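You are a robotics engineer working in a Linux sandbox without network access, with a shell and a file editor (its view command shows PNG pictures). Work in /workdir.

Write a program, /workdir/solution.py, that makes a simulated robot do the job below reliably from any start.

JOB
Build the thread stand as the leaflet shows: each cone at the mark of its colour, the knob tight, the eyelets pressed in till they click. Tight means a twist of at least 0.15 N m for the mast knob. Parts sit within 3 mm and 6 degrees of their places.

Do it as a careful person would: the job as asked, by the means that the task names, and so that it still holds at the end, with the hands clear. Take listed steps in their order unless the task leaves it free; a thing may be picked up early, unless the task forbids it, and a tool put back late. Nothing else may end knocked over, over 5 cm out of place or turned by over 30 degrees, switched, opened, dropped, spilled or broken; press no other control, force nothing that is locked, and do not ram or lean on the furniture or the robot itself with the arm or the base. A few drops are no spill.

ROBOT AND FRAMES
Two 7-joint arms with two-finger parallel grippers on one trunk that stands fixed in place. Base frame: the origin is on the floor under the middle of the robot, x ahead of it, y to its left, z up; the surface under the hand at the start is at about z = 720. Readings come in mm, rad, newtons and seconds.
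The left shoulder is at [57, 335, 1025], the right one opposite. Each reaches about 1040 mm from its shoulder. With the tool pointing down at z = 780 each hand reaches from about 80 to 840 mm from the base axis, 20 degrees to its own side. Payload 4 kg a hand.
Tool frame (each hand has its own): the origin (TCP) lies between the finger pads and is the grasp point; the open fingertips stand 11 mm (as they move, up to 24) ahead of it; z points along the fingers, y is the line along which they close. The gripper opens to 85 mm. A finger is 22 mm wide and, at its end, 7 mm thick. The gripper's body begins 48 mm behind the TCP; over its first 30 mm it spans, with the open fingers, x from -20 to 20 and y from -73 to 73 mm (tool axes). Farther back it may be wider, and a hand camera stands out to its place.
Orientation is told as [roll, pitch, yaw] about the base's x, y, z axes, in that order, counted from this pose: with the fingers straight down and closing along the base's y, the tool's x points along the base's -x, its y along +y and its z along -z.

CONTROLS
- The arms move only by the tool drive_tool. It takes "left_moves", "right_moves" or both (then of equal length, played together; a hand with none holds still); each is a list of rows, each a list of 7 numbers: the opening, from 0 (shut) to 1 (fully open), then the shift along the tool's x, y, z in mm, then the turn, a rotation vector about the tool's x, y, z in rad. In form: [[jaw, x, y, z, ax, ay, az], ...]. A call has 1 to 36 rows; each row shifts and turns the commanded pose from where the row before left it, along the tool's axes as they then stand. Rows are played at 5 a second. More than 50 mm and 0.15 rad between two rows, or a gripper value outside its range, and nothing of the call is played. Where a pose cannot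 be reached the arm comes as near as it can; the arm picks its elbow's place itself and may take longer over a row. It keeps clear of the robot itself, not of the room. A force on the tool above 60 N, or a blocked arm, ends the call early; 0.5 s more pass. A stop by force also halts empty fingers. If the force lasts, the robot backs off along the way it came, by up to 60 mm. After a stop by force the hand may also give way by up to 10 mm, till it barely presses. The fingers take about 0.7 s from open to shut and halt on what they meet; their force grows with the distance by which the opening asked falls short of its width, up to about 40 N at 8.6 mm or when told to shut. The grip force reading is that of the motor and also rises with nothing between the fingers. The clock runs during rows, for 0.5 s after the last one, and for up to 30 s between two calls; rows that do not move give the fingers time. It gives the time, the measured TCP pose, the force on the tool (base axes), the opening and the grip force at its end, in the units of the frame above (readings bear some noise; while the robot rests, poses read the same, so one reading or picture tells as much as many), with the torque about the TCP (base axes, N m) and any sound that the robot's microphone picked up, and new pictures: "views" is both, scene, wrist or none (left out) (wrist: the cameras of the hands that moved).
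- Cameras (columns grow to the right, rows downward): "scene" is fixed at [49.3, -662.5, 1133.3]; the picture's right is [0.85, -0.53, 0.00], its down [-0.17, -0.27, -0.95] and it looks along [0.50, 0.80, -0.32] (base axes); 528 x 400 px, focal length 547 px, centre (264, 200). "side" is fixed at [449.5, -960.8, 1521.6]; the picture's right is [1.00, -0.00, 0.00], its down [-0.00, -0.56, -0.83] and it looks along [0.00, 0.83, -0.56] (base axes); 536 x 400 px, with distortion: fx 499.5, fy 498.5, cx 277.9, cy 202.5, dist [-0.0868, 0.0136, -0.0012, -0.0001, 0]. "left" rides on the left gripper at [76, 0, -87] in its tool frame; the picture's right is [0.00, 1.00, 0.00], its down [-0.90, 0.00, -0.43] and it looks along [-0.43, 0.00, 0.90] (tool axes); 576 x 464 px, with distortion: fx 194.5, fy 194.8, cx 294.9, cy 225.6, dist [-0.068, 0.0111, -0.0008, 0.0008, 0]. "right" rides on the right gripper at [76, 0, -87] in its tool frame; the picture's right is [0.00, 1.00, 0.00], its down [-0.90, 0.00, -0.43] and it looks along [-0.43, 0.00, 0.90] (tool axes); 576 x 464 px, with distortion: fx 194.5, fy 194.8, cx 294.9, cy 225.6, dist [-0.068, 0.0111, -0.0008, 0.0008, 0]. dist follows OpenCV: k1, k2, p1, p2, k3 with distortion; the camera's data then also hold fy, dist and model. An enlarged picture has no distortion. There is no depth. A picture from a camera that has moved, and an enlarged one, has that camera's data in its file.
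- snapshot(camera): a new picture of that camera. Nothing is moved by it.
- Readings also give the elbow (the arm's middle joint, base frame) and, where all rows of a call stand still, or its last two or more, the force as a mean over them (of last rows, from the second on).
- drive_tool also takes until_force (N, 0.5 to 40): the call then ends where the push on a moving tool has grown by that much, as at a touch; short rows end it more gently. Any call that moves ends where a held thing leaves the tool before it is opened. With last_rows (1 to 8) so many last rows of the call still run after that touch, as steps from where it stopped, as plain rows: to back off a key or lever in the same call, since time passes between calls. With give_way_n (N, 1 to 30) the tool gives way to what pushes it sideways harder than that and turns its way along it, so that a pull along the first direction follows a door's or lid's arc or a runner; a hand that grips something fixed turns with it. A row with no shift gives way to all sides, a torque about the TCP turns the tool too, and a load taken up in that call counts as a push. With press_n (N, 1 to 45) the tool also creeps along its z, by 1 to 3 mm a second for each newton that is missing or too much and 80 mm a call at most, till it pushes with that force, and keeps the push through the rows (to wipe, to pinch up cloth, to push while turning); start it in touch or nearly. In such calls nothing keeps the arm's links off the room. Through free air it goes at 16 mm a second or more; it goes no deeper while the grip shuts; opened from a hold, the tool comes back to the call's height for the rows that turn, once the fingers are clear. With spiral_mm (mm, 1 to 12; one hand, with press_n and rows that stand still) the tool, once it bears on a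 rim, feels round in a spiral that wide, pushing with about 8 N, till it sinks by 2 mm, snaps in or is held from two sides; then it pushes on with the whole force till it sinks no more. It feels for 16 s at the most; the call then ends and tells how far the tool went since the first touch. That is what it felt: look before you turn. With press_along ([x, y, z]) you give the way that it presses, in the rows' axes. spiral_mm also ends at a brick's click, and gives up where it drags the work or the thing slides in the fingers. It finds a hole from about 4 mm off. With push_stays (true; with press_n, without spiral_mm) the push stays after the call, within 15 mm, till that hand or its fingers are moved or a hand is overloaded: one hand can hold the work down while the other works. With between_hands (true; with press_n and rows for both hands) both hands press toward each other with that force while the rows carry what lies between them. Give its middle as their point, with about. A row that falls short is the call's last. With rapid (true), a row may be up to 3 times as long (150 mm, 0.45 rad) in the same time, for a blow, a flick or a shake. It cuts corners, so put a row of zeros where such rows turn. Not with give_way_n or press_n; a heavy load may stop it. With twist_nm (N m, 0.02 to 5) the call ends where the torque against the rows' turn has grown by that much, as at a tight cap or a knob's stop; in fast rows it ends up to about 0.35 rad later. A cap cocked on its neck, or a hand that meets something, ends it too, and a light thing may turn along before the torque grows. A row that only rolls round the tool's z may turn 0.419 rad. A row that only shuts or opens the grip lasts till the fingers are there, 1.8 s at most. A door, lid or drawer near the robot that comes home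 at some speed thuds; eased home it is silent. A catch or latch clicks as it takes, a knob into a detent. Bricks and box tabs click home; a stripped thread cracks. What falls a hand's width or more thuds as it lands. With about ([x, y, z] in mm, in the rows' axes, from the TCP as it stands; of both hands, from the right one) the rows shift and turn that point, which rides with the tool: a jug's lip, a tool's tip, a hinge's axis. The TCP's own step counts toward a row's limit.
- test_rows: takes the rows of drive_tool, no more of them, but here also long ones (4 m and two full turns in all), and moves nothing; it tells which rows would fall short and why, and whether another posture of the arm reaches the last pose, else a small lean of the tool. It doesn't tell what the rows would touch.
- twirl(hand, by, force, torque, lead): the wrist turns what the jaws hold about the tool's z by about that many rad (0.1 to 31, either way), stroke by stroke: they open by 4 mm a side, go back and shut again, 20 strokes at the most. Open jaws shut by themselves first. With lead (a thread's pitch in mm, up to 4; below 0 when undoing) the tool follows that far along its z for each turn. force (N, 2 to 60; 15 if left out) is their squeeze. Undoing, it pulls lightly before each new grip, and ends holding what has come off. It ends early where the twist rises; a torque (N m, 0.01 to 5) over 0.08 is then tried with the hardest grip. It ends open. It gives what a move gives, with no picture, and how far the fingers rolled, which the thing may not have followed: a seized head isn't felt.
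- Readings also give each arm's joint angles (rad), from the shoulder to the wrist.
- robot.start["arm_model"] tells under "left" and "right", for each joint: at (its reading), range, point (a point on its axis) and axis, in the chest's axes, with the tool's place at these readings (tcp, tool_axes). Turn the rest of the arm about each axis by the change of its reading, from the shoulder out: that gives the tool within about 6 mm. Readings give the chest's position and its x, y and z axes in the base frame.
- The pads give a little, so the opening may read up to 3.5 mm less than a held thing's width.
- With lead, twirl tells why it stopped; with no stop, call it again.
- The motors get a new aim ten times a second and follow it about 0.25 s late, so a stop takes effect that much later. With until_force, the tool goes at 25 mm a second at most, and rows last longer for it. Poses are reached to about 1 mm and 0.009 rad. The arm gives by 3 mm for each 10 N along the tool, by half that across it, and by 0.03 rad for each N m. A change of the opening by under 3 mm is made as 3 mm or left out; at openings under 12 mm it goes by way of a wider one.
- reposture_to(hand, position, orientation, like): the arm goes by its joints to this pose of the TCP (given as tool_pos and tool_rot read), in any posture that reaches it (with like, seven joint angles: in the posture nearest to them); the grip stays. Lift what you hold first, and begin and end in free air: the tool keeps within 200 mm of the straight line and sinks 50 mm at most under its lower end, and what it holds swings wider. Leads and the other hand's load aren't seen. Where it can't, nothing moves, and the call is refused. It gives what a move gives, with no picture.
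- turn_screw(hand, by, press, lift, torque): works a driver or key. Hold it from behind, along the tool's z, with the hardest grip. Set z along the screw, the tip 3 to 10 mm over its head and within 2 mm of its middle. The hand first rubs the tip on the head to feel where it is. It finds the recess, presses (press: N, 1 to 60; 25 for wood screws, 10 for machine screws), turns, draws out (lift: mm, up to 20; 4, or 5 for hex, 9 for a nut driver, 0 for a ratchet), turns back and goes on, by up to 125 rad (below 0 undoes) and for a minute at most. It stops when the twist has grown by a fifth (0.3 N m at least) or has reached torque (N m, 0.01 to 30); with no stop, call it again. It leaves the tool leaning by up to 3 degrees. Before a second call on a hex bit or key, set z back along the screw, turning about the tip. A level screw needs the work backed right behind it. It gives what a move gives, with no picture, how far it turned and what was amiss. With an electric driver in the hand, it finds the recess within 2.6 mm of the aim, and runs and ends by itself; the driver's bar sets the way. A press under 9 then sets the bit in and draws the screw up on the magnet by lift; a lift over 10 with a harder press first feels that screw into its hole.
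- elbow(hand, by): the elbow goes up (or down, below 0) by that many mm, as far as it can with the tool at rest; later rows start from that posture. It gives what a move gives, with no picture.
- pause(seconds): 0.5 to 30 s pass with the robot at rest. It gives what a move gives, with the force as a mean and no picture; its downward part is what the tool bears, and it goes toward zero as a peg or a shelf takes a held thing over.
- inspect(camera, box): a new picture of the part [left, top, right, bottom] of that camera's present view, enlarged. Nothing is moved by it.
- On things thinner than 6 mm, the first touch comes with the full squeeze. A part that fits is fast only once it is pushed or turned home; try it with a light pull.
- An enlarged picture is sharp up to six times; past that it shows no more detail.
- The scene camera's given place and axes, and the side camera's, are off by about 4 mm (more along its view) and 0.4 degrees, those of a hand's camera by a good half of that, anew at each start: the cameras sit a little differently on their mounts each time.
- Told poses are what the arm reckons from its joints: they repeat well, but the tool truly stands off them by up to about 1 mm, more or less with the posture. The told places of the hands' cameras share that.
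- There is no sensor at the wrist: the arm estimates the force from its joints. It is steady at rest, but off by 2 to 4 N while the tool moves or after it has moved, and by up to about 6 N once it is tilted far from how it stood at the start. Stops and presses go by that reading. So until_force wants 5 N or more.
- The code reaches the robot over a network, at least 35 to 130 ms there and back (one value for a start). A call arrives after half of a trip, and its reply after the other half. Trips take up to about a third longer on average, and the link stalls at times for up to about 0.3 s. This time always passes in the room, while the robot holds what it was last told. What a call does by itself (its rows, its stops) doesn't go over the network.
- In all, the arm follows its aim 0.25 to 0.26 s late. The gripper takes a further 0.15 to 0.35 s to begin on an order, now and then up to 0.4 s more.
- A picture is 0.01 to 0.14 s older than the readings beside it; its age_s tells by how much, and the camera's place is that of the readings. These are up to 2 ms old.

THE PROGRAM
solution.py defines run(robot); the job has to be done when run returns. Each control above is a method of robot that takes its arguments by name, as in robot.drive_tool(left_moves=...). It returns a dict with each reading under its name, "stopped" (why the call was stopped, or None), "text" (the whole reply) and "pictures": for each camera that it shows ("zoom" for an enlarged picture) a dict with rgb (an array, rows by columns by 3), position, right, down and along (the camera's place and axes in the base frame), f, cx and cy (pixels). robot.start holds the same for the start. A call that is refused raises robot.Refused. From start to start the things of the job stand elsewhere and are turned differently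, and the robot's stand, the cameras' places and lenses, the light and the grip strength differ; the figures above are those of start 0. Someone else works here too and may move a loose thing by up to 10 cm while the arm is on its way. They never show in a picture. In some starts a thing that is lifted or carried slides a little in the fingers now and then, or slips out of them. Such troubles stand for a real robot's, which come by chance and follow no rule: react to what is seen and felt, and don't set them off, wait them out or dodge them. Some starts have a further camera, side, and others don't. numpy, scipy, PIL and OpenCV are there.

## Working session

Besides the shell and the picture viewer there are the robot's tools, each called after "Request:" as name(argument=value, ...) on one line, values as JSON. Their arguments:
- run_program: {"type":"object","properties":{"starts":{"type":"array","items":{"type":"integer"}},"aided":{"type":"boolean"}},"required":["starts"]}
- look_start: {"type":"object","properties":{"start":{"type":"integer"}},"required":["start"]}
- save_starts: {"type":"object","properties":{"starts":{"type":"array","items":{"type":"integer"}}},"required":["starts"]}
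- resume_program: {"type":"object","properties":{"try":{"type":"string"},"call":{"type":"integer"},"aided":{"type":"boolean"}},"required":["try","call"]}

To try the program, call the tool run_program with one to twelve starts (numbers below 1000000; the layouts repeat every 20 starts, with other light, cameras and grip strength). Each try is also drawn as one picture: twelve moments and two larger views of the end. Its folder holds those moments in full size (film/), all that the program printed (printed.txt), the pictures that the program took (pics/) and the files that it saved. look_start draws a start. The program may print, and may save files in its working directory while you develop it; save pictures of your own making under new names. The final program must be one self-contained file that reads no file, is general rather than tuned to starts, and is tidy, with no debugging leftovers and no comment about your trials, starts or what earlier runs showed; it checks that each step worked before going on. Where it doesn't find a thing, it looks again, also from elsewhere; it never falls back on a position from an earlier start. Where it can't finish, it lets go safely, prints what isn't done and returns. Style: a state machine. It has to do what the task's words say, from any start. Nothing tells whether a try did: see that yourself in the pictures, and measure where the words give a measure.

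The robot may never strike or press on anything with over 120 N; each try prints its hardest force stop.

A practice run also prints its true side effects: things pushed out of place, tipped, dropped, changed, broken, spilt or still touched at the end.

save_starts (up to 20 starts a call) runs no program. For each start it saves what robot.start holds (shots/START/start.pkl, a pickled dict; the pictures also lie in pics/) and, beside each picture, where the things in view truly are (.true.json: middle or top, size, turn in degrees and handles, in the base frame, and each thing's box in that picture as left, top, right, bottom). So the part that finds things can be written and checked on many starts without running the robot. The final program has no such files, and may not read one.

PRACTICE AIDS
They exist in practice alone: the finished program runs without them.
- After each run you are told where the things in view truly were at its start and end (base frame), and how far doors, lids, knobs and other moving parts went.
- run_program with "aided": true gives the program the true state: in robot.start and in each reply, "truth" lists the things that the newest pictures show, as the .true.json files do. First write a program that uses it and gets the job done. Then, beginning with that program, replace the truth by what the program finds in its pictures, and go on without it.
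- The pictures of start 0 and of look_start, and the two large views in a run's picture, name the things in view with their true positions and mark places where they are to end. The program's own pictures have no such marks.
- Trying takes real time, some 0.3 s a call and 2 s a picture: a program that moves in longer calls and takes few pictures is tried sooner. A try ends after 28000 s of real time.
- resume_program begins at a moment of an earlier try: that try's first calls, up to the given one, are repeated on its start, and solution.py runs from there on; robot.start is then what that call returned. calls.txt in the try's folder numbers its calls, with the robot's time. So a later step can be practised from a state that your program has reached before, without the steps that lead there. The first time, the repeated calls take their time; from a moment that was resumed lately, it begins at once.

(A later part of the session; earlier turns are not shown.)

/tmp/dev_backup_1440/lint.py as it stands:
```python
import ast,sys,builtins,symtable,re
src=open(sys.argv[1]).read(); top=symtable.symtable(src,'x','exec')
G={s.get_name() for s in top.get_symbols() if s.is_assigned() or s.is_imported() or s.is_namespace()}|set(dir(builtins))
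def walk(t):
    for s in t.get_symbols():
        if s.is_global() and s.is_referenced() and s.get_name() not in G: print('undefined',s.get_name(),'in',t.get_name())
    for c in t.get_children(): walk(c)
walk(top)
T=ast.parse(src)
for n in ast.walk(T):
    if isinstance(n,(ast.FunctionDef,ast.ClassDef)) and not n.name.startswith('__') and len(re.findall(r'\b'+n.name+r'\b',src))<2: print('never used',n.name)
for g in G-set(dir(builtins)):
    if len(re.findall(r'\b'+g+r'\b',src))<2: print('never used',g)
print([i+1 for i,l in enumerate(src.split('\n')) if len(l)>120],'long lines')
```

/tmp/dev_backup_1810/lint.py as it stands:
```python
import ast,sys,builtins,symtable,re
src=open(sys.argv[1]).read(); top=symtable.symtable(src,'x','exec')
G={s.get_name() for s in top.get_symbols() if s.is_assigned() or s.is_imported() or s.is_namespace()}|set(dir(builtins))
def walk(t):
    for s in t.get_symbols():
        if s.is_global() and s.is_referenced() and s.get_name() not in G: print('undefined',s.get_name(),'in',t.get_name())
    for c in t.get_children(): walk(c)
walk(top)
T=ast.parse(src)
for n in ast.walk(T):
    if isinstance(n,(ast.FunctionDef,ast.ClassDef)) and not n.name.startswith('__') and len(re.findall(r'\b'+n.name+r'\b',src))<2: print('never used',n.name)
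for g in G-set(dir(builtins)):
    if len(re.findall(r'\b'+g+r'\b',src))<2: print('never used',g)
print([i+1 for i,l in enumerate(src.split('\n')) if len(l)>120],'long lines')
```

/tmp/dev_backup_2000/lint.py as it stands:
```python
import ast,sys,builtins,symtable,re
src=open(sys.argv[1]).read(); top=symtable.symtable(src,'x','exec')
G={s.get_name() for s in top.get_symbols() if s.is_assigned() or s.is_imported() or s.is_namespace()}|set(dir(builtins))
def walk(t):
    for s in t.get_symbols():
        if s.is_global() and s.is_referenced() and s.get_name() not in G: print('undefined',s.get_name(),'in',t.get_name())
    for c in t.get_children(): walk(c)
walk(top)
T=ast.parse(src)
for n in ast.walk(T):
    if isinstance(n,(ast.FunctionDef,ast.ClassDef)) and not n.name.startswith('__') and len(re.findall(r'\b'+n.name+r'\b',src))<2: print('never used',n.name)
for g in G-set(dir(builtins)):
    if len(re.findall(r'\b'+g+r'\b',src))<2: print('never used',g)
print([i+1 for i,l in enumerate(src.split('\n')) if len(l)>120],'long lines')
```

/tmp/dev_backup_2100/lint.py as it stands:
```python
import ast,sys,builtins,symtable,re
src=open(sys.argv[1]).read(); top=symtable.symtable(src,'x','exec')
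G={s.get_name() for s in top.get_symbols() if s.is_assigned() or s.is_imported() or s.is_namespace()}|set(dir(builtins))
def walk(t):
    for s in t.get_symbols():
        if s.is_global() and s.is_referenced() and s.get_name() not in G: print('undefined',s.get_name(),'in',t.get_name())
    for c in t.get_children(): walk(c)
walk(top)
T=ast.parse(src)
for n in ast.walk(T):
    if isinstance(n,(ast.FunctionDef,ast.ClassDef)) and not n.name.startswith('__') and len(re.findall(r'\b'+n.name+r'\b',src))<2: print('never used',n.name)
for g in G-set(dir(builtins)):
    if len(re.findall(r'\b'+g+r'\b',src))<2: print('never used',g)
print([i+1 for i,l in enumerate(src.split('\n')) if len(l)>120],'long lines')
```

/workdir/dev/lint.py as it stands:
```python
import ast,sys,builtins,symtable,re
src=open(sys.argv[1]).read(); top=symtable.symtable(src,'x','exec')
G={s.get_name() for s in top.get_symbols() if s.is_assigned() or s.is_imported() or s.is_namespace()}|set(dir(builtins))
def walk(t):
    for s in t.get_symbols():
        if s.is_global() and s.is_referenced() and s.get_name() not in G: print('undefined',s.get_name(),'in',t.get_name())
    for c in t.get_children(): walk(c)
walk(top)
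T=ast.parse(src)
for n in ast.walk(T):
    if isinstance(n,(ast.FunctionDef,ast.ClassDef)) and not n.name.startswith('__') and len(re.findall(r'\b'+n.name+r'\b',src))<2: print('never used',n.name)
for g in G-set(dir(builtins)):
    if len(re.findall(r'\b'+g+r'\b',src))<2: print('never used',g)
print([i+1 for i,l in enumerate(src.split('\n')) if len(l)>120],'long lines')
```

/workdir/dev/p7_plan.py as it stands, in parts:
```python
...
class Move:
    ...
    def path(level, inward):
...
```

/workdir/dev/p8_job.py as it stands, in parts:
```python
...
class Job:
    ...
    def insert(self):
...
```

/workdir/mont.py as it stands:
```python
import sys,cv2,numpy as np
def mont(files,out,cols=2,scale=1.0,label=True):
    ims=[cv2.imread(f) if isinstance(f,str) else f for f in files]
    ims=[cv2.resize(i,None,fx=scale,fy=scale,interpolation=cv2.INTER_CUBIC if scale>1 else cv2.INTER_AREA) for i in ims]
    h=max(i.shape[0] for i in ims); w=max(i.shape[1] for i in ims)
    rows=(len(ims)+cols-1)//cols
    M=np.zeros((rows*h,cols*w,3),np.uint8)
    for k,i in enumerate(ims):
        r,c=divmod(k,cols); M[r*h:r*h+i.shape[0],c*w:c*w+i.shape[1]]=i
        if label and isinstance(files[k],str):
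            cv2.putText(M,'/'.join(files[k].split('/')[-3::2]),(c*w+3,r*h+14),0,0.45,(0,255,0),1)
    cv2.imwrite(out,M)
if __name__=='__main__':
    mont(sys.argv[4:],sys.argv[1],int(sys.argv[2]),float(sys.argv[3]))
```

```bash
cd /workdir/dev; python3 lint.py ../solution.py; awk 'length>120' ../solution.py | wc -l; sed -n 1464,1530p ../solution.py
```

```text
[] long lines
0

class Screwing:
    """The hand on the knob: its angle about the screw, between first and last, and the knob's height.

    tare is what the twist last read with the fingers open.
    """

    def __init__(self, move):
        hand = self.hand = move.hand
        self.seat = hand.pose @ hand.seen.inverse() @ move.target
        self.grasp, self.regrasp = hand.hold.inverse(), move.grasp
        self.angle = self.middle = (move.target.inverse() @ hand.held).yaw
        self.height, self.tare = min(move.height, THREAD_START), 0.0
        self.first, self.last = self.limit(0.05), self.limit(-0.05)
        if self.first - self.last < 0.6:
            raise Trouble("there is no room to turn the knob")

    def tool(self, angle):
        return self.seat @ Pose.upright(UP * max(self.height, 0), angle) @ self.grasp

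    def limit(self, step):
        arm, angle = self.hand.arm, self.angle
        while True:
            tool = self.tool(angle + step)
            if arm.slack(tool) < -2 or np.sign(step) * arm.side * (arm.winding(tool) - np.pi) > deg(160):
                return angle
            angle += step

    def twist(self):
        self.hand.pause()
        return float(self.hand.torque @ self.seat.R[:, 2])

    def release(self):
        self.hand.open_to(KNOB.width + 15)
        self.grasp = self.regrasp

    def swing_to(self, end):
        """Turns the open fingers round the knob."""
        angles = np.linspace(self.angle, end, int(abs(end - self.angle) / 0.4) + 2)
        self.hand.go([self.tool(angle) for angle in angles])
        self.angle = end

    def take_hold(self, room):
        """Has the fingers shut on the knob, with room to turn it by an angle."""
        if self.height < -2.5 * THREAD_PITCH:
            raise Trouble("the knob does not get tight")
        if self.angle - self.last < room:
            self.release()
            self.swing_to(self.first)
        if self.hand.jaw * FULL_OPENING > KNOB.width:
            self.hand.open_to(KNOB.width - 12)
            if not -5 < self.hand.opening - KNOB.width < 4:
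                raise Trouble("the knob is not in the fingers")

    def turn_to(self, end, step, **options):
        """Turns clockwise and follows the thread down; gives the reason if it was stopped."""
        start, height, poses = self.angle, self.height, []
        for angle in np.linspace(start, end, int((start - end) / step) + 2)[1:]:
            self.height = height - (start - angle) * THREAD_PITCH / (2 * np.pi)
            poses.append(self.tool(angle))
        stopped = self.hand.follow(poses, **options)
        reached = (self.seat.inverse() @ self.hand.aim @ self.grasp.inverse()).yaw
        self.angle = (start + end) / 2 + wrap(reached - (start + end) / 2)
        self.height = height - (start - self.angle) * THREAD_PITCH / (2 * np.pi)
        return stopped
```

Request:
run_program(starts=[826,847,868,889,910,931,952,973,994,1015,1036,1057])

```text
start 826: the program ran to its end; ended at 1201 s after 757 calls; force stops 0; side effects: none; picture: runs/033_start826/film.png
truly, at the start (base frame, mm): thread stand base middle [525.0, 133.0, 762.0], turned -89.0 degrees; rubber pad middle [331.0, 354.0, 724.0], turned 149.0 degrees; cone holder middle [498.0, -202.0, 740.0], turned -18.0 degrees; blue thread cone middle [428.0, 354.0, 774.0], turned -75.0 degrees; rubber pad middle [312.0, 47.0, 724.0], turned 171.0 degrees; cone holder middle [578.0, -151.0, 740.0], turned 176.0 degrees; red thread cone middle [586.0, 388.0, 774.0], turned -98.0 degrees; rubber pad middle [384.0, 265.0, 724.0], turned 163.0 degrees; cone holder middle [332.0, -108.0, 740.0], turned 66.0 degrees; yellow thread cone middle [551.0, 310.0, 774.0], turned -87.0 degrees; lower mast middle [543.0, -42.0, 787.0], turned -91.0 degrees; mast coupler middle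 [373.0, -213.0, 752.0], turned -41.0 degrees; threaded mast middle [589.0, -43.0, 798.0], turned -91.0 degrees; guide arm middle [404.0, 122.0, 730.0], turned -87.0 degrees; mast knob middle [619.0, -222.0, 727.0], turned -175.0 degrees; thread eyelet middle [431.0, -40.0, 752.0], turned -91.0 degrees
truly, at the end (base frame, mm): thread stand base middle [525.0, 133.0, 762.0], turned -89.0 degrees; rubber pad middle [513.0, 210.0, 738.0], turned 136.0 degrees; cone holder middle [514.0, 133.0, 763.0], turned 13.0 degrees; blue thread cone middle [513.0, 211.0, 797.0], turned -89.0 degrees; rubber pad middle [515.0, 54.0, 738.0], turned -172.0 degrees; cone holder middle [513.0, 211.0, 763.0], turned -153.0 degrees; red thread cone middle [514.0, 132.0, 797.0], turned -127.0 degrees; rubber pad middle [514.0, 132.0, 738.0], turned 149.0 degrees; cone holder middle [516.0, 54.0, 763.0], turned 67.0 degrees; yellow thread cone middle [515.0, 54.0, 797.0], turned -116.0 degrees; lower mast middle [568.0, 133.0, 794.0], turned -89.0 degrees; mast coupler middle [567.0, 133.0, 856.0], turned 1.0 degrees; threaded mast middle [564.0, 133.0, 929.0], turned -89.0 degrees; guide arm middle [535.0, 133.0, 977.0], turned -90.0 degrees; mast knob middle [561.0, 133.0, 995.0], turned 175.0 degrees; thread eyelet middle [508.0, 55.0, 976.0], turned -89.0 degrees
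The thread stand is built.

start 847: the program ran to its end; ended at 1154 s after 747 calls; force stops 0; side effects: none; picture: runs/033_start847/film.png
truly, at the start (base frame, mm): thread stand base middle [486.0, 56.0, 762.0], turned -91.0 degrees; rubber pad middle [259.0, 181.0, 724.0], turned 22.0 degrees; cone holder middle [604.0, -238.0, 740.0], turned -153.0 degrees; blue thread cone middle [454.0, 309.0, 774.0], turned -106.0 degrees; rubber pad middle [353.0, 280.0, 724.0], turned -84.0 degrees; cone holder middle [266.0, -116.0, 740.0], turned -18.0 degrees; red thread cone middle [434.0, 231.0, 774.0], turned -84.0 degrees; rubber pad middle [249.0, 310.0, 724.0], turned -44.0 degrees; cone holder middle [316.0, -266.0, 740.0], turned -1.0 degrees; yellow thread cone middle [543.0, 266.0, 774.0], turned -96.0 degrees; lower mast middle [468.0, -125.0, 787.0], turned -96.0 degrees; mast coupler middle [235.0, 17.0, 752.0], turned -38.0 degrees; threaded mast middle [514.0, -130.0, 798.0], turned -96.0 degrees; guide arm middle [358.0, 68.0, 730.0], turned -87.0 degrees; mast knob middle [576.0, -295.0, 727.0], turned 12.0 degrees; thread eyelet middle [357.0, -113.0, 752.0], turned -96.0 degrees
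truly, at the end (base frame, mm): thread stand base middle [486.0, 56.0, 762.0], turned -91.0 degrees; rubber pad middle [475.0, 56.0, 738.0], turned -7.0 degrees; cone holder middle [474.0, -22.0, 763.0], turned -123.0 degrees; blue thread cone middle [478.0, 135.0, 797.0], turned -122.0 degrees; rubber pad middle [473.0, -22.0, 738.0], turned -164.0 degrees; cone holder middle [475.0, 56.0, 763.0], turned -17.0 degrees; red thread cone middle [475.0, 56.0, 797.0], turned -100.0 degrees; rubber pad middle [477.0, 134.0, 738.0], turned -29.0 degrees; cone holder middle [477.0, 134.0, 763.0], turned 28.0 degrees; yellow thread cone middle [474.0, -21.0, 797.0], turned -135.0 degrees; lower mast middle [528.0, 55.0, 794.0], turned 89.0 degrees; mast coupler middle [527.0, 56.0, 856.0], turned -1.0 degrees; threaded mast middle [524.0, 56.0, 929.0], turned -1.0 degrees; guide arm middle [495.0, 57.0, 977.0], turned -92.0 degrees; mast knob middle [522.0, 57.0, 995.0], turned 7.0 degrees; thread eyelet middle [466.0, -20.0, 976.0], turned -90.0 degrees
The thread stand is built.

start 868: the program ran to its end; ended at 1157 s after 728 calls; force stops 0; side effects: none; picture: runs/033_start868/film.png
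truly, at the start (base frame, mm): thread stand base middle [506.0, 22.0, 762.0], turned -96.0 degrees; rubber pad middle [252.0, 100.0, 724.0], turned -174.0 degrees; cone holder middle [261.0, -316.0, 740.0], turned -111.0 degrees; blue thread cone middle [446.0, 224.0, 774.0], turned -112.0 degrees; rubber pad middle [368.0, 290.0, 724.0], turned 180.0 degrees; cone holder middle [434.0, -274.0, 740.0], turned 107.0 degrees; red thread cone middle [538.0, 272.0, 774.0], turned -100.0 degrees; rubber pad middle [292.0, 212.0, 724.0], turned -71.0 degrees; cone holder middle [273.0, -47.0, 740.0], turned 3.0 degrees; yellow thread cone middle [532.0, 197.0, 774.0], turned -90.0 degrees; lower mast middle [416.0, -167.0, 787.0], turned -87.0 degrees; mast coupler middle [327.0, -276.0, 752.0], turned -17.0 degrees; threaded mast middle [462.0, -164.0, 798.0], turned -87.0 degrees; guide arm middle [367.0, 47.0, 730.0], turned -81.0 degrees; mast knob middle [557.0, -302.0, 727.0], turned 20.0 degrees; thread eyelet middle [305.0, -173.0, 752.0], turned -87.0 degrees
truly, at the end (base frame, mm): thread stand base middle [506.0, 22.0, 762.0], turned -96.0 degrees; rubber pad middle [495.0, 23.0, 738.0], turned 135.0 degrees; cone holder middle [503.0, 100.0, 763.0], turned 34.0 degrees; blue thread cone middle [502.0, 101.0, 797.0], turned -118.0 degrees; rubber pad middle [487.0, -54.0, 738.0], turned 129.0 degrees; cone holder middle [495.0, 23.0, 763.0], turned 146.0 degrees; red thread cone middle [495.0, 23.0, 797.0], turned -136.0 degrees; rubber pad middle [503.0, 101.0, 738.0], turned -75.0 degrees; cone holder middle [487.0, -55.0, 763.0], turned 27.0 degrees; yellow thread cone middle [487.0, -55.0, 797.0], turned -155.0 degrees; lower mast middle [548.0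, 18.0, 794.0], turned 84.0 degrees; mast coupler middle [547.0, 18.0, 856.0], turned 84.0 degrees; threaded mast middle [544.0, 18.0, 929.0], turned -6.0 degrees; guide arm middle [515.0, 21.0, 977.0], turned -97.0 degrees; mast knob middle [541.0, 18.0, 995.0], turned 20.0 degrees; thread eyelet middle [488.0, 24.0, 976.0], turned -82.0 degrees
The thread stand is built.

start 889: the program ran to its end; ended at 1135 s after 709 calls; force stops 0; side effects: none; picture: runs/033_start889/film.png
truly, at the start (base frame, mm): thread stand base middle [553.0, 60.0, 762.0], turned -91.0 degrees; rubber pad middle [408.0, 284.0, 724.0], turned -129.0 degrees; cone holder middle [544.0, -266.0, 740.0], turned 88.0 degrees; blue thread cone middle [586.0, 336.0, 774.0], turned -90.0 degrees; rubber pad middle [311.0, 79.0, 724.0], turned -121.0 degrees; cone holder middle [315.0, -17.0, 740.0], turned 172.0 degrees; red thread cone middle [716.0, 344.0, 774.0], turned -7.0 degrees; rubber pad middle [317.0, 189.0, 724.0], turned 81.0 degrees; cone holder middle [397.0, -239.0, 740.0], turned -84.0 degrees; yellow thread cone middle [510.0, 244.0, 774.0], turned -117.0 degrees; lower mast middle [524.0, -110.0, 787.0], turned -90.0 degrees; mast coupler middle [611.0, -251.0, 752.0], turned -95.0 degrees; threaded mast middle [570.0, -110.0, 798.0], turned -90.0 degrees; guide arm middle [412.0, 41.0, 730.0], turned -88.0 degrees; mast knob middle [598.0, -190.0, 727.0], turned 84.0 degrees; thread eyelet middle [412.0, -110.0, 752.0], turned -90.0 degrees
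truly, at the end (base frame, mm): thread stand base middle [553.0, 60.0, 762.0], turned -91.0 degrees; rubber pad middle [541.0, -18.0, 738.0], turned -160.0 degrees; cone holder middle [542.0, 138.0, 763.0], turned 118.0 degrees; blue thread cone middle [542.0, 138.0, 797.0], turned -105.0 degrees; rubber pad middle [542.0, 60.0, 738.0], turned -136.0 degrees; cone holder middle [540.0, -18.0, 763.0], turned 179.0 degrees; red thread cone middle [540.0, 60.0, 797.0], turned -38.0 degrees; rubber pad middle [542.0, 139.0, 738.0], turned 95.0 degrees; cone holder middle [541.0, 60.0, 763.0], turned -54.0 degrees; yellow thread cone middle [541.0, -18.0, 797.0], turned -147.0 degrees; lower mast middle [595.0, 60.0, 794.0], turned 89.0 degrees; mast coupler middle [594.0, 60.0, 856.0], turned -1.0 degrees; threaded mast middle [591.0, 61.0, 929.0], turned -91.0 degrees; guide arm middle [562.0, 62.0, 977.0], turned -91.0 degrees; mast knob middle [588.0, 62.0, 995.0], turned 79.0 degrees; thread eyelet middle [533.0, -15.0, 977.0], turned -91.0 degrees
The thread stand is built.

start 910: the program ran to its end; ended at 1462 s after 937 calls; force stops 0; side effects: none; picture: runs/033_start910/film.png
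truly, at the start (base frame, mm): thread stand base middle [638.0, 70.0, 762.0], turned -90.0 degrees; rubber pad middle [488.0, 320.0, 724.0], turned -83.0 degrees; cone holder middle [640.0, -248.0, 740.0], turned -65.0 degrees; blue thread cone middle [607.0, 283.0, 774.0], turned -102.0 degrees; rubber pad middle [521.0, 201.0, 724.0], turned -56.0 degrees; cone holder middle [504.0, -236.0, 740.0], turned 133.0 degrees; red thread cone middle [717.0, 326.0, 774.0], turned -86.0 degrees; rubber pad middle [428.0, 191.0, 724.0], turned 108.0 degrees; cone holder middle [426.0, -237.0, 740.0], turned -101.0 degrees; yellow thread cone middle [701.0, 243.0, 774.0], turned -176.0 degrees; lower mast middle [606.0, -139.0, 787.0], turned -101.0 degrees; mast coupler middle [746.0, -285.0, 752.0], turned 39.0 degrees; threaded mast middle [651.0, -147.0, 798.0], turned -101.0 degrees; guide arm middle [503.0, 30.0, 730.0], turned -88.0 degrees; mast knob middle [759.0, -221.0, 727.0], turned -52.0 degrees; thread eyelet middle [496.0, -118.0, 752.0], turned -101.0 degrees
truly, at the end (base frame, mm): thread stand base middle [638.0, 70.0, 762.0], turned -90.0 degrees; rubber pad middle [627.0, 148.0, 738.0], turned -97.0 degrees; cone holder middle [627.0, 70.0, 763.0], turned -34.0 degrees; blue thread cone middle [627.0, 148.0, 797.0], turned -118.0 degrees; rubber pad middle [627.0, -8.0, 738.0], turned -72.0 degrees; cone holder middle [627.0, 148.0, 763.0], turned 164.0 degrees; red thread cone middle [627.0, 70.0, 797.0], turned -117.0 degrees; rubber pad middle [627.0, 70.0, 738.0], turned 108.0 degrees; cone holder middle [627.0, -8.0, 763.0], turned -87.0 degrees; yellow thread cone middle [627.0, -8.0, 797.0], turned 154.0 degrees; lower mast middle [681.0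, 70.0, 794.0], turned 90.0 degrees; mast coupler middle [680.0, 70.0, 856.0], turned 90.0 degrees; threaded mast middle [677.0, 70.0, 929.0], turned -90.0 degrees; guide arm middle [648.0, 71.0, 977.0], turned -91.0 degrees; mast knob middle [674.0, 71.0, 995.0], turned -44.0 degrees; thread eyelet middle [621.0, 71.0, 976.0], turned -91.0 degrees
The thread stand is built.

start 931: the program ran to its end; ended at 1106 s after 668 calls; force stops 0; side effects: none; picture: runs/033_start931/film.png
truly, at the start (base frame, mm): thread stand base middle [480.0, -71.0, 762.0], turned -90.0 degrees; rubber pad middle [365.0, 88.0, 724.0], turned 74.0 degrees; cone holder middle [307.0, -351.0, 740.0], turned -140.0 degrees; blue thread cone middle [450.0, 112.0, 774.0], turned -81.0 degrees; rubber pad middle [236.0, 135.0, 724.0], turned 20.0 degrees; cone holder middle [287.0, -225.0, 740.0], turned -50.0 degrees; red thread cone middle [557.0, 187.0, 774.0], turned -90.0 degrees; rubber pad middle [244.0, 36.0, 724.0], turned -152.0 degrees; cone holder middle [354.0, -452.0, 740.0], turned 120.0 degrees; yellow thread cone middle [553.0, 111.0, 774.0], turned -95.0 degrees; lower mast middle [506.0, -246.0, 787.0], turned -87.0 degrees; mast coupler middle [498.0, -351.0, 752.0], turned -46.0 degrees; threaded mast middle [552.0, -244.0, 798.0], turned -87.0 degrees; guide arm middle [341.0, -77.0, 730.0], turned -91.0 degrees; mast knob middle [560.0, -328.0, 727.0], turned 86.0 degrees; thread eyelet middle [394.0, -253.0, 752.0], turned -87.0 degrees
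truly, at the end (base frame, mm): thread stand base middle [480.0, -71.0, 762.0], turned -90.0 degrees; rubber pad middle [469.0, -71.0, 738.0], turned 45.0 degrees; cone holder middle [468.0, 7.0, 763.0], turned -94.0 degrees; blue thread cone middle [469.0, 7.0, 797.0], turned -96.0 degrees; rubber pad middle [469.0, 7.0, 738.0], turned 46.0 degrees; cone holder middle [469.0, -71.0, 763.0], turned -34.0 degrees; red thread cone middle [469.0, -71.0, 797.0], turned -120.0 degrees; rubber pad middle [469.0, -149.0, 738.0], turned 165.0 degrees; cone holder middle [469.0, -149.0, 763.0], turned 180.0 degrees; yellow thread cone middle [468.0, -149.0, 797.0], turned -51.0 degrees; lower mast middle [522.0, -71.0, 794.0], turned 90.0 degrees; mast coupler middle [521.0, -71.0, 856.0], turned 0.0 degrees; threaded mast middle [518.0, -70.0, 929.0], turned -90.0 degrees; guide arm middle [489.0, -70.0, 977.0], turned -90.0 degrees; mast knob middle [515.0, -69.0, 995.0], turned 83.0 degrees; thread eyelet middle [462.0, 8.0, 975.0], turned -39.0 degrees
The thread stand is built.

start 952: the program ran to its end; ended at 1257 s after 749 calls; force stops 0; side effects: none; picture: runs/033_start952/film.png
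truly, at the start (base frame, mm): thread stand base middle [593.0, 120.0, 762.0], turned -100.0 degrees; rubber pad middle [459.0, 387.0, 724.0], turned -97.0 degrees; cone holder middle [356.0, -68.0, 740.0], turned -147.0 degrees; blue thread cone middle [504.0, 302.0, 774.0], turned -82.0 degrees; rubber pad middle [759.0, 394.0, 724.0], turned 102.0 degrees; cone holder middle [422.0, 7.0, 740.0], turned 116.0 degrees; red thread cone middle [612.0, 391.0, 774.0], turned -96.0 degrees; rubber pad middle [405.0, 305.0, 724.0], turned -110.0 degrees; cone holder middle [585.0, -266.0, 740.0], turned -18.0 degrees; yellow thread cone middle [619.0, 301.0, 774.0], turned -58.0 degrees; lower mast middle [586.0, -84.0, 787.0], turned -92.0 degrees; mast coupler middle [516.0, -191.0, 752.0], turned -52.0 degrees; threaded mast middle [632.0, -86.0, 798.0], turned -92.0 degrees; guide arm middle [403.0, 145.0, 730.0], turned -59.0 degrees; mast knob middle [712.0, -167.0, 727.0], turned 80.0 degrees; thread eyelet middle [474.0, -79.0, 752.0], turned -92.0 degrees
truly, at the end (base frame, mm): thread stand base middle [593.0, 120.0, 762.0], turned -100.0 degrees; rubber pad middle [582.0, 121.0, 738.0], turned -137.0 degrees; cone holder middle [569.0, 45.0, 763.0], turned -156.0 degrees; blue thread cone middle [595.0, 199.0, 797.0], turned -92.0 degrees; rubber pad middle [595.0, 199.0, 738.0], turned 93.0 degrees; cone holder middle [582.0, 122.0, 763.0], turned 76.0 degrees; red thread cone middle [582.0, 122.0, 797.0], turned -122.0 degrees; rubber pad middle [569.0, 44.0, 738.0], turned -135.0 degrees; cone holder middle [596.0, 199.0, 763.0], turned 14.0 degrees; yellow thread cone middle [569.0, 45.0, 797.0], turned -82.0 degrees; lower mast middle [635.0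, 113.0, 794.0], turned -100.0 degrees; mast coupler middle [634.0, 113.0, 856.0], turned -10.0 degrees; threaded mast middle [631.0, 113.0, 929.0], turned 170.0 degrees; guide arm middle [602.0, 117.0, 977.0], turned -100.0 degrees; mast knob middle [628.0, 112.0, 995.0], turned 69.0 degrees; thread eyelet middle [576.0, 122.0, 976.0], turned -70.0 degrees
The thread stand is built.

start 973: the program ran to its end; ended at 1093 s after 679 calls; force stops 0; side effects: none; picture: runs/033_start973/film.png
truly, at the start (base frame, mm): thread stand base middle [596.0, -90.0, 762.0], turned -88.0 degrees; rubber pad middle [474.0, 151.0, 724.0], turned -76.0 degrees; cone holder middle [562.0, -349.0, 740.0], turned -20.0 degrees; blue thread cone middle [468.0, 38.0, 774.0], turned -67.0 degrees; rubber pad middle [370.0, 52.0, 724.0], turned 112.0 degrees; cone holder middle [652.0, -453.0, 740.0], turned 80.0 degrees; red thread cone middle [710.0, 188.0, 774.0], turned -74.0 degrees; rubber pad middle [371.0, 161.0, 724.0], turned -59.0 degrees; cone holder middle [404.0, -274.0, 740.0], turned 115.0 degrees; yellow thread cone middle [612.0, 108.0, 774.0], turned -65.0 degrees; lower mast middle [587.0, -273.0, 787.0], turned -87.0 degrees; mast coupler middle [738.0, -370.0, 752.0], turned 89.0 degrees; threaded mast middle [633.0, -271.0, 798.0], turned -87.0 degrees; guide arm middle [410.0, -112.0, 730.0], turned -151.0 degrees; mast knob middle [514.0, -432.0, 727.0], turned 17.0 degrees; thread eyelet middle [475.0, -279.0, 752.0], turned -87.0 degrees
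truly, at the end (base frame, mm): thread stand base middle [596.0, -90.0, 762.0], turned -88.0 degrees; rubber pad middle [585.0, -90.0, 738.0], turned -88.0 degrees; cone holder middle [585.0, -91.0, 763.0], turned 12.0 degrees; blue thread cone middle [582.0, -13.0, 797.0], turned -80.0 degrees; rubber pad middle [589.0, -169.0, 738.0], turned 84.0 degrees; cone holder middle [588.0, -169.0, 763.0], turned 112.0 degrees; red thread cone middle [586.0, -90.0, 797.0], turned -101.0 degrees; rubber pad middle [582.0, -13.0, 738.0], turned -56.0 degrees; cone holder middle [582.0, -13.0, 763.0], turned 175.0 degrees; yellow thread cone middle [588.0, -168.0, 797.0], turned -78.0 degrees; lower mast middle [639.0, -89.0, 794.0], turned -88.0 degrees; mast coupler middle [638.0, -89.0, 856.0], turned 92.0 degrees; threaded mast middle [635.0, -88.0, 929.0], turned -88.0 degrees; guide arm middle [606.0, -88.0, 977.0], turned -88.0 degrees; mast knob middle [632.0, -87.0, 995.0], turned -2.0 degrees; thread eyelet middle [576.0, -11.0, 975.0], turned -60.0 degrees
The thread stand is built.

start 994: the program ran to its end; ended at 1135 s after 705 calls; force stops 0; side effects: none; picture: runs/033_start994/film.png
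truly, at the start (base frame, mm): thread stand base middle [498.0, 14.0, 762.0], turned -93.0 degrees; rubber pad middle [380.0, 272.0, 724.0], turned 10.0 degrees; cone holder middle [256.0, -94.0, 740.0], turned 34.0 degrees; blue thread cone middle [461.0, 225.0, 774.0], turned -90.0 degrees; rubber pad middle [263.0, -6.0, 724.0], turned 50.0 degrees; cone holder middle [292.0, -255.0, 740.0], turned 64.0 degrees; red thread cone middle [541.0, 279.0, 774.0], turned -100.0 degrees; rubber pad middle [268.0, 124.0, 724.0], turned 49.0 degrees; cone holder middle [573.0, -286.0, 740.0], turned -13.0 degrees; yellow thread cone middle [551.0, 202.0, 774.0], turned -85.0 degrees; lower mast middle [470.0, -201.0, 787.0], turned -88.0 degrees; mast coupler middle [424.0, -321.0, 752.0], turned 1.0 degrees; threaded mast middle [516.0, -199.0, 798.0], turned -88.0 degrees; guide arm middle [361.0, -36.0, 730.0], turned -91.0 degrees; mast knob middle [469.0, -300.0, 727.0], turned 23.0 degrees; thread eyelet middle [358.0, -205.0, 752.0], turned -88.0 degrees
truly, at the end (base frame, mm): thread stand base middle [498.0, 14.0, 762.0], turned -93.0 degrees; rubber pad middle [492.0, 93.0, 738.0], turned -39.0 degrees; cone holder middle [481.0, -64.0, 763.0], turned 46.0 degrees; blue thread cone middle [491.0, 92.0, 797.0], turned -108.0 degrees; rubber pad middle [487.0, 14.0, 738.0], turned 45.0 degrees; cone holder middle [491.0, 92.0, 763.0], turned 91.0 degrees; red thread cone middle [487.0, 14.0, 797.0], turned -133.0 degrees; rubber pad middle [482.0, -63.0, 738.0], turned 44.0 degrees; cone holder middle [486.0, 14.0, 763.0], turned 73.0 degrees; yellow thread cone middle [482.0, -63.0, 797.0], turned -133.0 degrees; lower mast middle [540.0, 11.0, 794.0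], turned 87.0 degrees; mast coupler middle [539.0, 11.0, 856.0], turned 87.0 degrees; threaded mast middle [536.0, 12.0, 929.0], turned -3.0 degrees; guide arm middle [507.0, 15.0, 977.0], turned -95.0 degrees; mast knob middle [533.0, 13.0, 995.0], turned 7.0 degrees; thread eyelet middle [474.0, -61.0, 977.0], turned -80.0 degrees
The thread stand is built.

start 1015: the program ran to its end; ended at 1117 s after 651 calls; force stops 0; side effects: none; picture: runs/033_start1015/film.png
truly, at the start (base frame, mm): thread stand base middle [653.0, 105.0, 762.0], turned -88.0 degrees; rubber pad middle [499.0, 371.0, 724.0], turned -64.0 degrees; cone holder middle [414.0, 154.0, 740.0], turned 39.0 degrees; blue thread cone middle [601.0, 356.0, 774.0], turned -97.0 degrees; rubber pad middle [535.0, 268.0, 724.0], turned 131.0 degrees; cone holder middle [446.0, -120.0, 740.0], turned 99.0 degrees; red thread cone middle [695.0, 384.0, 774.0], turned 28.0 degrees; rubber pad middle [404.0, 322.0, 724.0], turned 173.0 degrees; cone holder middle [387.0, -132.0, 740.0], turned 62.0 degrees; yellow thread cone middle [700.0, 304.0, 774.0], turned -90.0 degrees; lower mast middle [648.0, -97.0, 787.0], turned -101.0 degrees; mast coupler middle [441.0, -53.0, 752.0], turned 26.0 degrees; threaded mast middle [693.0, -106.0, 798.0], turned -101.0 degrees; guide arm middle [495.0, 122.0, 730.0], turned -91.0 degrees; mast knob middle [564.0, -210.0, 727.0], turned -111.0 degrees; thread eyelet middle [538.0, -75.0, 752.0], turned -101.0 degrees
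truly, at the end (base frame, mm): thread stand base middle [653.0, 105.0, 762.0], turned -88.0 degrees; rubber pad middle [639.0, 182.0, 738.0], turned -76.0 degrees; cone holder middle [646.0, 27.0, 763.0], turned 41.0 degrees; blue thread cone middle [639.0, 183.0, 797.0], turned -109.0 degrees; rubber pad middle [643.0, 105.0, 738.0], turned 119.0 degrees; cone holder middle [643.0, 105.0, 763.0], turned 57.0 degrees; red thread cone middle [643.0, 106.0, 797.0], turned 1.0 degrees; rubber pad middle [646.0, 27.0, 738.0], turned 145.0 degrees; cone holder middle [639.0, 183.0, 763.0], turned 109.0 degrees; yellow thread cone middle [645.0, 28.0, 797.0], turned -117.0 degrees; lower mast middle [696.0, 107.0, 794.0], turned -88.0 degrees; mast coupler middle [695.0, 107.0, 856.0], turned 92.0 degrees; threaded mast middle [692.0, 107.0, 929.0], turned -88.0 degrees; guide arm middle [663.0, 105.0, 977.0], turned -88.0 degrees; mast knob middle [689.0, 106.0, 995.0], turned -103.0 degrees; thread eyelet middle [638.0, 26.0, 976.0], turned -86.0 degrees
The thread stand is built.

start 1036: the program ran to its end; ended at 1469 s after 903 calls; force stops 0; side effects: none; picture: runs/033_start1036/film.png
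truly, at the start (base frame, mm): thread stand base middle [461.0, 58.0, 762.0], turned -90.0 degrees; rubber pad middle [333.0, 335.0, 724.0], turned -80.0 degrees; cone holder middle [318.0, -126.0, 740.0], turned -149.0 degrees; blue thread cone middle [440.0, 325.0, 774.0], turned 179.0 degrees; rubber pad middle [367.0, 238.0, 724.0], turned -87.0 degrees; cone holder middle [253.0, -156.0, 740.0], turned 137.0 degrees; red thread cone middle [524.0, 323.0, 774.0], turned -102.0 degrees; rubber pad middle [247.0, 330.0, 724.0], turned -167.0 degrees; cone holder middle [299.0, 229.0, 740.0], turned -53.0 degrees; yellow thread cone middle [441.0, 249.0, 774.0], turned -86.0 degrees; lower mast middle [498.0, -150.0, 787.0], turned -91.0 degrees; mast coupler middle [364.0, -282.0, 752.0], turned -162.0 degrees; threaded mast middle [544.0, -151.0, 798.0], turned -91.0 degrees; guide arm middle [248.0, 74.0, 730.0], turned 62.0 degrees; mast knob middle [613.0, -179.0, 727.0], turned -35.0 degrees; thread eyelet middle [386.0, -147.0, 752.0], turned -91.0 degrees
truly, at the end (base frame, mm): thread stand base middle [461.0, 58.0, 762.0], turned -90.0 degrees; rubber pad middle [451.0, -20.0, 738.0], turned 169.0 degrees; cone holder middle [450.0, -20.0, 763.0], turned -149.0 degrees; blue thread cone middle [449.0, 136.0, 797.0], turned 151.0 degrees; rubber pad middle [450.0, 58.0, 738.0], turned 154.0 degrees; cone holder middle [450.0, 58.0, 763.0], turned 137.0 degrees; red thread cone middle [449.0, 58.0, 797.0], turned -101.0 degrees; rubber pad middle [450.0, 136.0, 738.0], turned 89.0 degrees; cone holder middle [450.0, 136.0, 763.0], turned 169.0 degrees; yellow thread cone middle [449.0, -21.0, 797.0], turned -131.0 degrees; lower mast middle [503.0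, 58.0, 794.0], turned 91.0 degrees; mast coupler middle [503.0, 59.0, 856.0], turned -89.0 degrees; threaded mast middle [500.0, 59.0, 929.0], turned 1.0 degrees; guide arm middle [471.0, 59.0, 977.0], turned -90.0 degrees; mast knob middle [497.0, 59.0, 995.0], turned -49.0 degrees; thread eyelet middle [444.0, 59.0, 976.0], turned -75.0 degrees
The thread stand is built.

start 1057: the program ran to its end; ended at 1143 s after 685 calls; force stops 0; side effects: none; picture: runs/033_start1057/film.png
truly, at the start (base frame, mm): thread stand base middle [475.0, -39.0, 762.0], turned -88.0 degrees; rubber pad middle [327.0, 219.0, 724.0], turned -103.0 degrees; cone holder middle [257.0, -241.0, 740.0], turned 127.0 degrees; blue thread cone middle [450.0, 188.0, 774.0], turned -101.0 degrees; rubber pad middle [361.0, 138.0, 724.0], turned -103.0 degrees; cone holder middle [266.0, 27.0, 740.0], turned -15.0 degrees; red thread cone middle [621.0, 234.0, 774.0], turned 100.0 degrees; rubber pad middle [243.0, 146.0, 724.0], turned 162.0 degrees; cone holder middle [359.0, -430.0, 740.0], turned 56.0 degrees; yellow thread cone middle [531.0, 151.0, 774.0], turned -82.0 degrees; lower mast middle [488.0, -239.0, 787.0], turned -85.0 degrees; mast coupler middle [385.0, -369.0, 752.0], turned -12.0 degrees; threaded mast middle [533.0, -234.0, 798.0], turned -85.0 degrees; guide arm middle [354.0, -29.0, 730.0], turned -87.0 degrees; mast knob middle [475.0, -314.0, 727.0], turned -110.0 degrees; thread eyelet middle [376.0, -249.0, 752.0], turned -85.0 degrees
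truly, at the end (base frame, mm): thread stand base middle [475.0, -39.0, 762.0], turned -88.0 degrees; rubber pad middle [464.0, -40.0, 738.0], turned -116.0 degrees; cone holder middle [462.0, 38.0, 763.0], turned -95.0 degrees; blue thread cone middle [461.0, 39.0, 797.0], turned -115.0 degrees; rubber pad middle [467.0, -118.0, 738.0], turned -116.0 degrees; cone holder middle [466.0, -118.0, 763.0], turned -43.0 degrees; red thread cone middle [464.0, -39.0, 797.0], turned 71.0 degrees; rubber pad middle [462.0, 39.0, 738.0], turned 179.0 degrees; cone holder middle [464.0, -40.0, 763.0], turned 119.0 degrees; yellow thread cone middle [467.0, -118.0, 797.0], turned -110.0 degrees; lower mast middle [517.0, -38.0, 794.0], turned 92.0 degrees; mast coupler middle [516.0, -38.0, 856.0], turned 92.0 degrees; threaded mast middle [514.0, -38.0, 929.0], turned 2.0 degrees; guide arm middle [484.0, -39.0, 977.0], turned -89.0 degrees; mast knob middle [511.0, -38.0, 995.0], turned -127.0 degrees; thread eyelet middle [456.0, 39.0, 976.0], turned -62.0 degrees
The thread stand is built.
```

```bash
cd /workdir; python3 - <<'E'
import cv2,glob,numpy as np
from mont import mont
S=[826,847,868,889,910,931,952,973,994,1015,1036,1057]
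ims=[]
for s in S:
    f=sorted(glob.glob(f'runs/033_start{s}/pics/*_zoom.png'),key=lambda p:int(p.split('/')[-1].split('_')[0]))[-2]
    im=cv2.imread(f); cv2.putText(im,str(s),(3,20),0,.7,(0,255,0),2); ims.append(im)
mont(ims,'/tmp/m.png',4,0.8)
for s in S:
    L=[l.split() for l in open(f'runs/033_start{s}/calls.txt') if l[0].isdigit()]
    rep=[int(l[0]) for l in L if l[3]=='reposture_to'][2:]
    P=sorted((int(p.split('/')[-1].split('_')[0]),p.split('_')[-1][0]) for p in glob.glob(f'runs/033_start{s}/pics/*.png'))
    z=[n for n,k in P if k=='z']; trip=[a for a,b,c in zip(z,z[1:],z[2:]) if 2<b-a<=4 and 2<c-b<=4 and a>70]
    print(s,len(L),'repost',rep,'triples',trip,'max gap',max((b[0]-a[0],a[0]) for a,b in zip(P,P[1:])))
E
```

```text
826 757 repost [] triples [804, 807] max gap (183, 493)
847 747 repost [121, 271] triples [150, 153, 156, 160, 312, 315, 319, 322, 325, 792, 795] max gap (102, 554)
868 728 repost [61] triples [81, 85, 88, 92, 771, 775] max gap (101, 506)
889 709 repost [] triples [754, 757] max gap (112, 508)
910 937 repost [109, 450, 458, 501, 648] triples [138, 141, 144, 148, 508, 512, 515, 518, 521, 987, 990] max gap (126, 718)
931 668 repost [408] triples [456, 459, 462, 466, 469, 710, 713] max gap (58, 522)
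952 749 repost [] triples [796, 799] max gap (162, 493)
973 679 repost [178] triples [213, 216, 219, 222, 721, 724] max gap (59, 517)
994 705 repost [] triples [748, 752] max gap (127, 496)
1015 651 repost [] triples [696, 699] max gap (89, 471)
1036 903 repost [70, 212, 238, 358, 418, 679, 824, 853] triples [92, 96, 99, 103, 251, 255, 258, 261, 279, 282, 286, 289, 407, 410, 413, 416, 419, 469, 472, 475, 479, 482, 741, 744, 747, 750, 753, 954, 957] max gap (76, 642)
1057 685 repost [156] triples [188, 192, 195, 198, 728, 731] max gap (71, 528)
```

View /tmp/m.png

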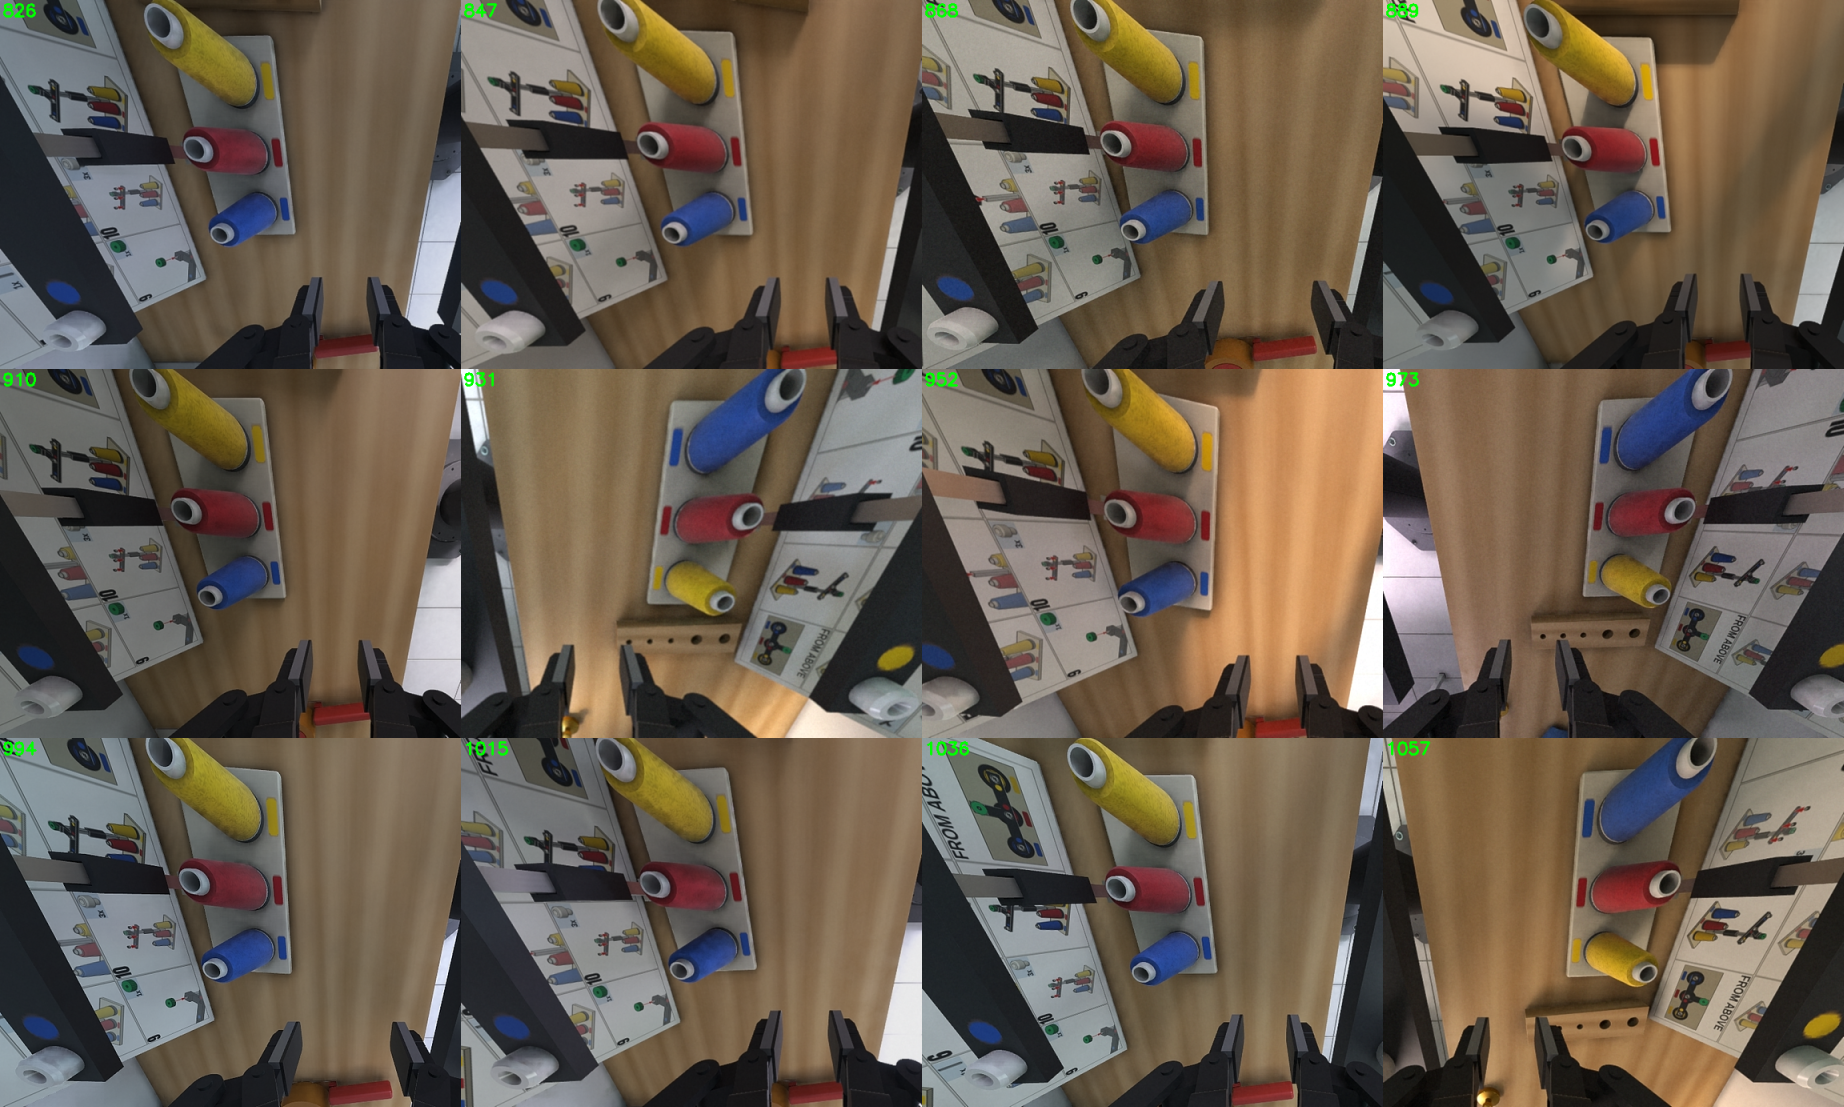

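View /workdir/runs/033_start1036/film.png

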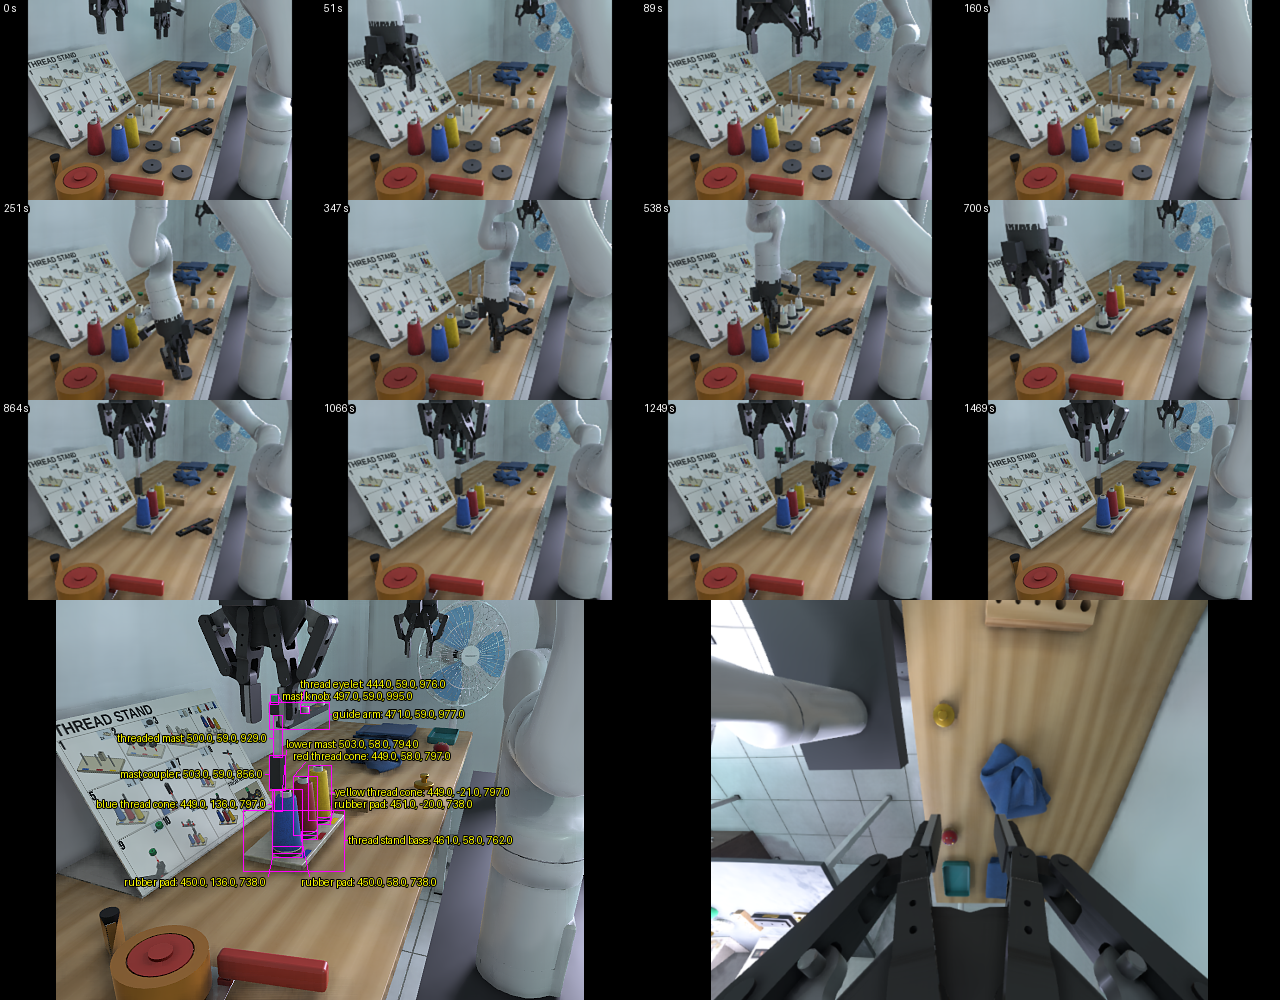

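```bash
cd /workdir; cat > /tmp/ev.py <<'E'
import cv2,glob,sys,numpy as np
sys.path.insert(0,'/workdir')
from mont import mont
def events(run):
    L=[l.split() for l in open(f'runs/{run}/calls.txt') if l[0].isdigit()]
    P=sorted(glob.glob(f'runs/{run}/pics/*.png'),key=lambda p:int(p.split('/')[-1].split('_')[0]))[4:]
    pc=[int(l[0]) for l in L if l[3] in('inspect','snapshot')]
    assert len(pc)==len(P),(len(pc),len(P))
    for r in [int(l[0]) for l in L if l[3]=='reposture_to'][2:]:
        k=max(i for i,c in enumerate(pc) if c<r)
        yield r,''.join(l[3][0] for l in L[pc[k]-1:r+3]),P[k-1],P[k],P[k+1]
ims=[]
for s in sys.argv[1:]:
    for r,seq,*fs in events(s):
        print(s,r,seq)
        for f in fs:
            im=cv2.imread(f); cv2.putText(im,f"{s[9:]} r{r} {f.split('/')[-1][:-4]}",(3,24),0,.8,(0,255,0),2); ims.append(im)
mont(ims,'/tmp/m.png',6,0.55)
E
python3 /tmp/ev.py 033_start847 033_start868 033_start910 033_start931 033_start973 033_start1057; cp /tmp/m.png /tmp/m1.png; python3 /tmp/ev.py 033_start1036
```

```text
033_start847 121 idddrdpi
033_start847 271 sdpdpdpddddrdpi
033_start868 61 idddrdpi
033_start910 109 idddrdpi
033_start910 450 idpddddddrddp
033_start910 458 idddrdpi
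033_start910 501 idpddddddrddp
033_start910 648 idpddddddrddp
033_start931 408 idddrdpi
033_start973 178 idddrdpi
033_start1057 156 sdpdpdpddddrdpi
033_start1036 70 sdpdpdpdddddrdpi
033_start1036 212 sdpdpdpddddrdpi
033_start1036 238 idddrdpi
033_start1036 358 sdpdpdpddddrdpi
033_start1036 418 sdpdpdpddddrdpi
033_start1036 679 sdpdpdpdddddrdpi
033_start1036 824 idpdddddddrddp
033_start1036 853 idpddddddrddp
```

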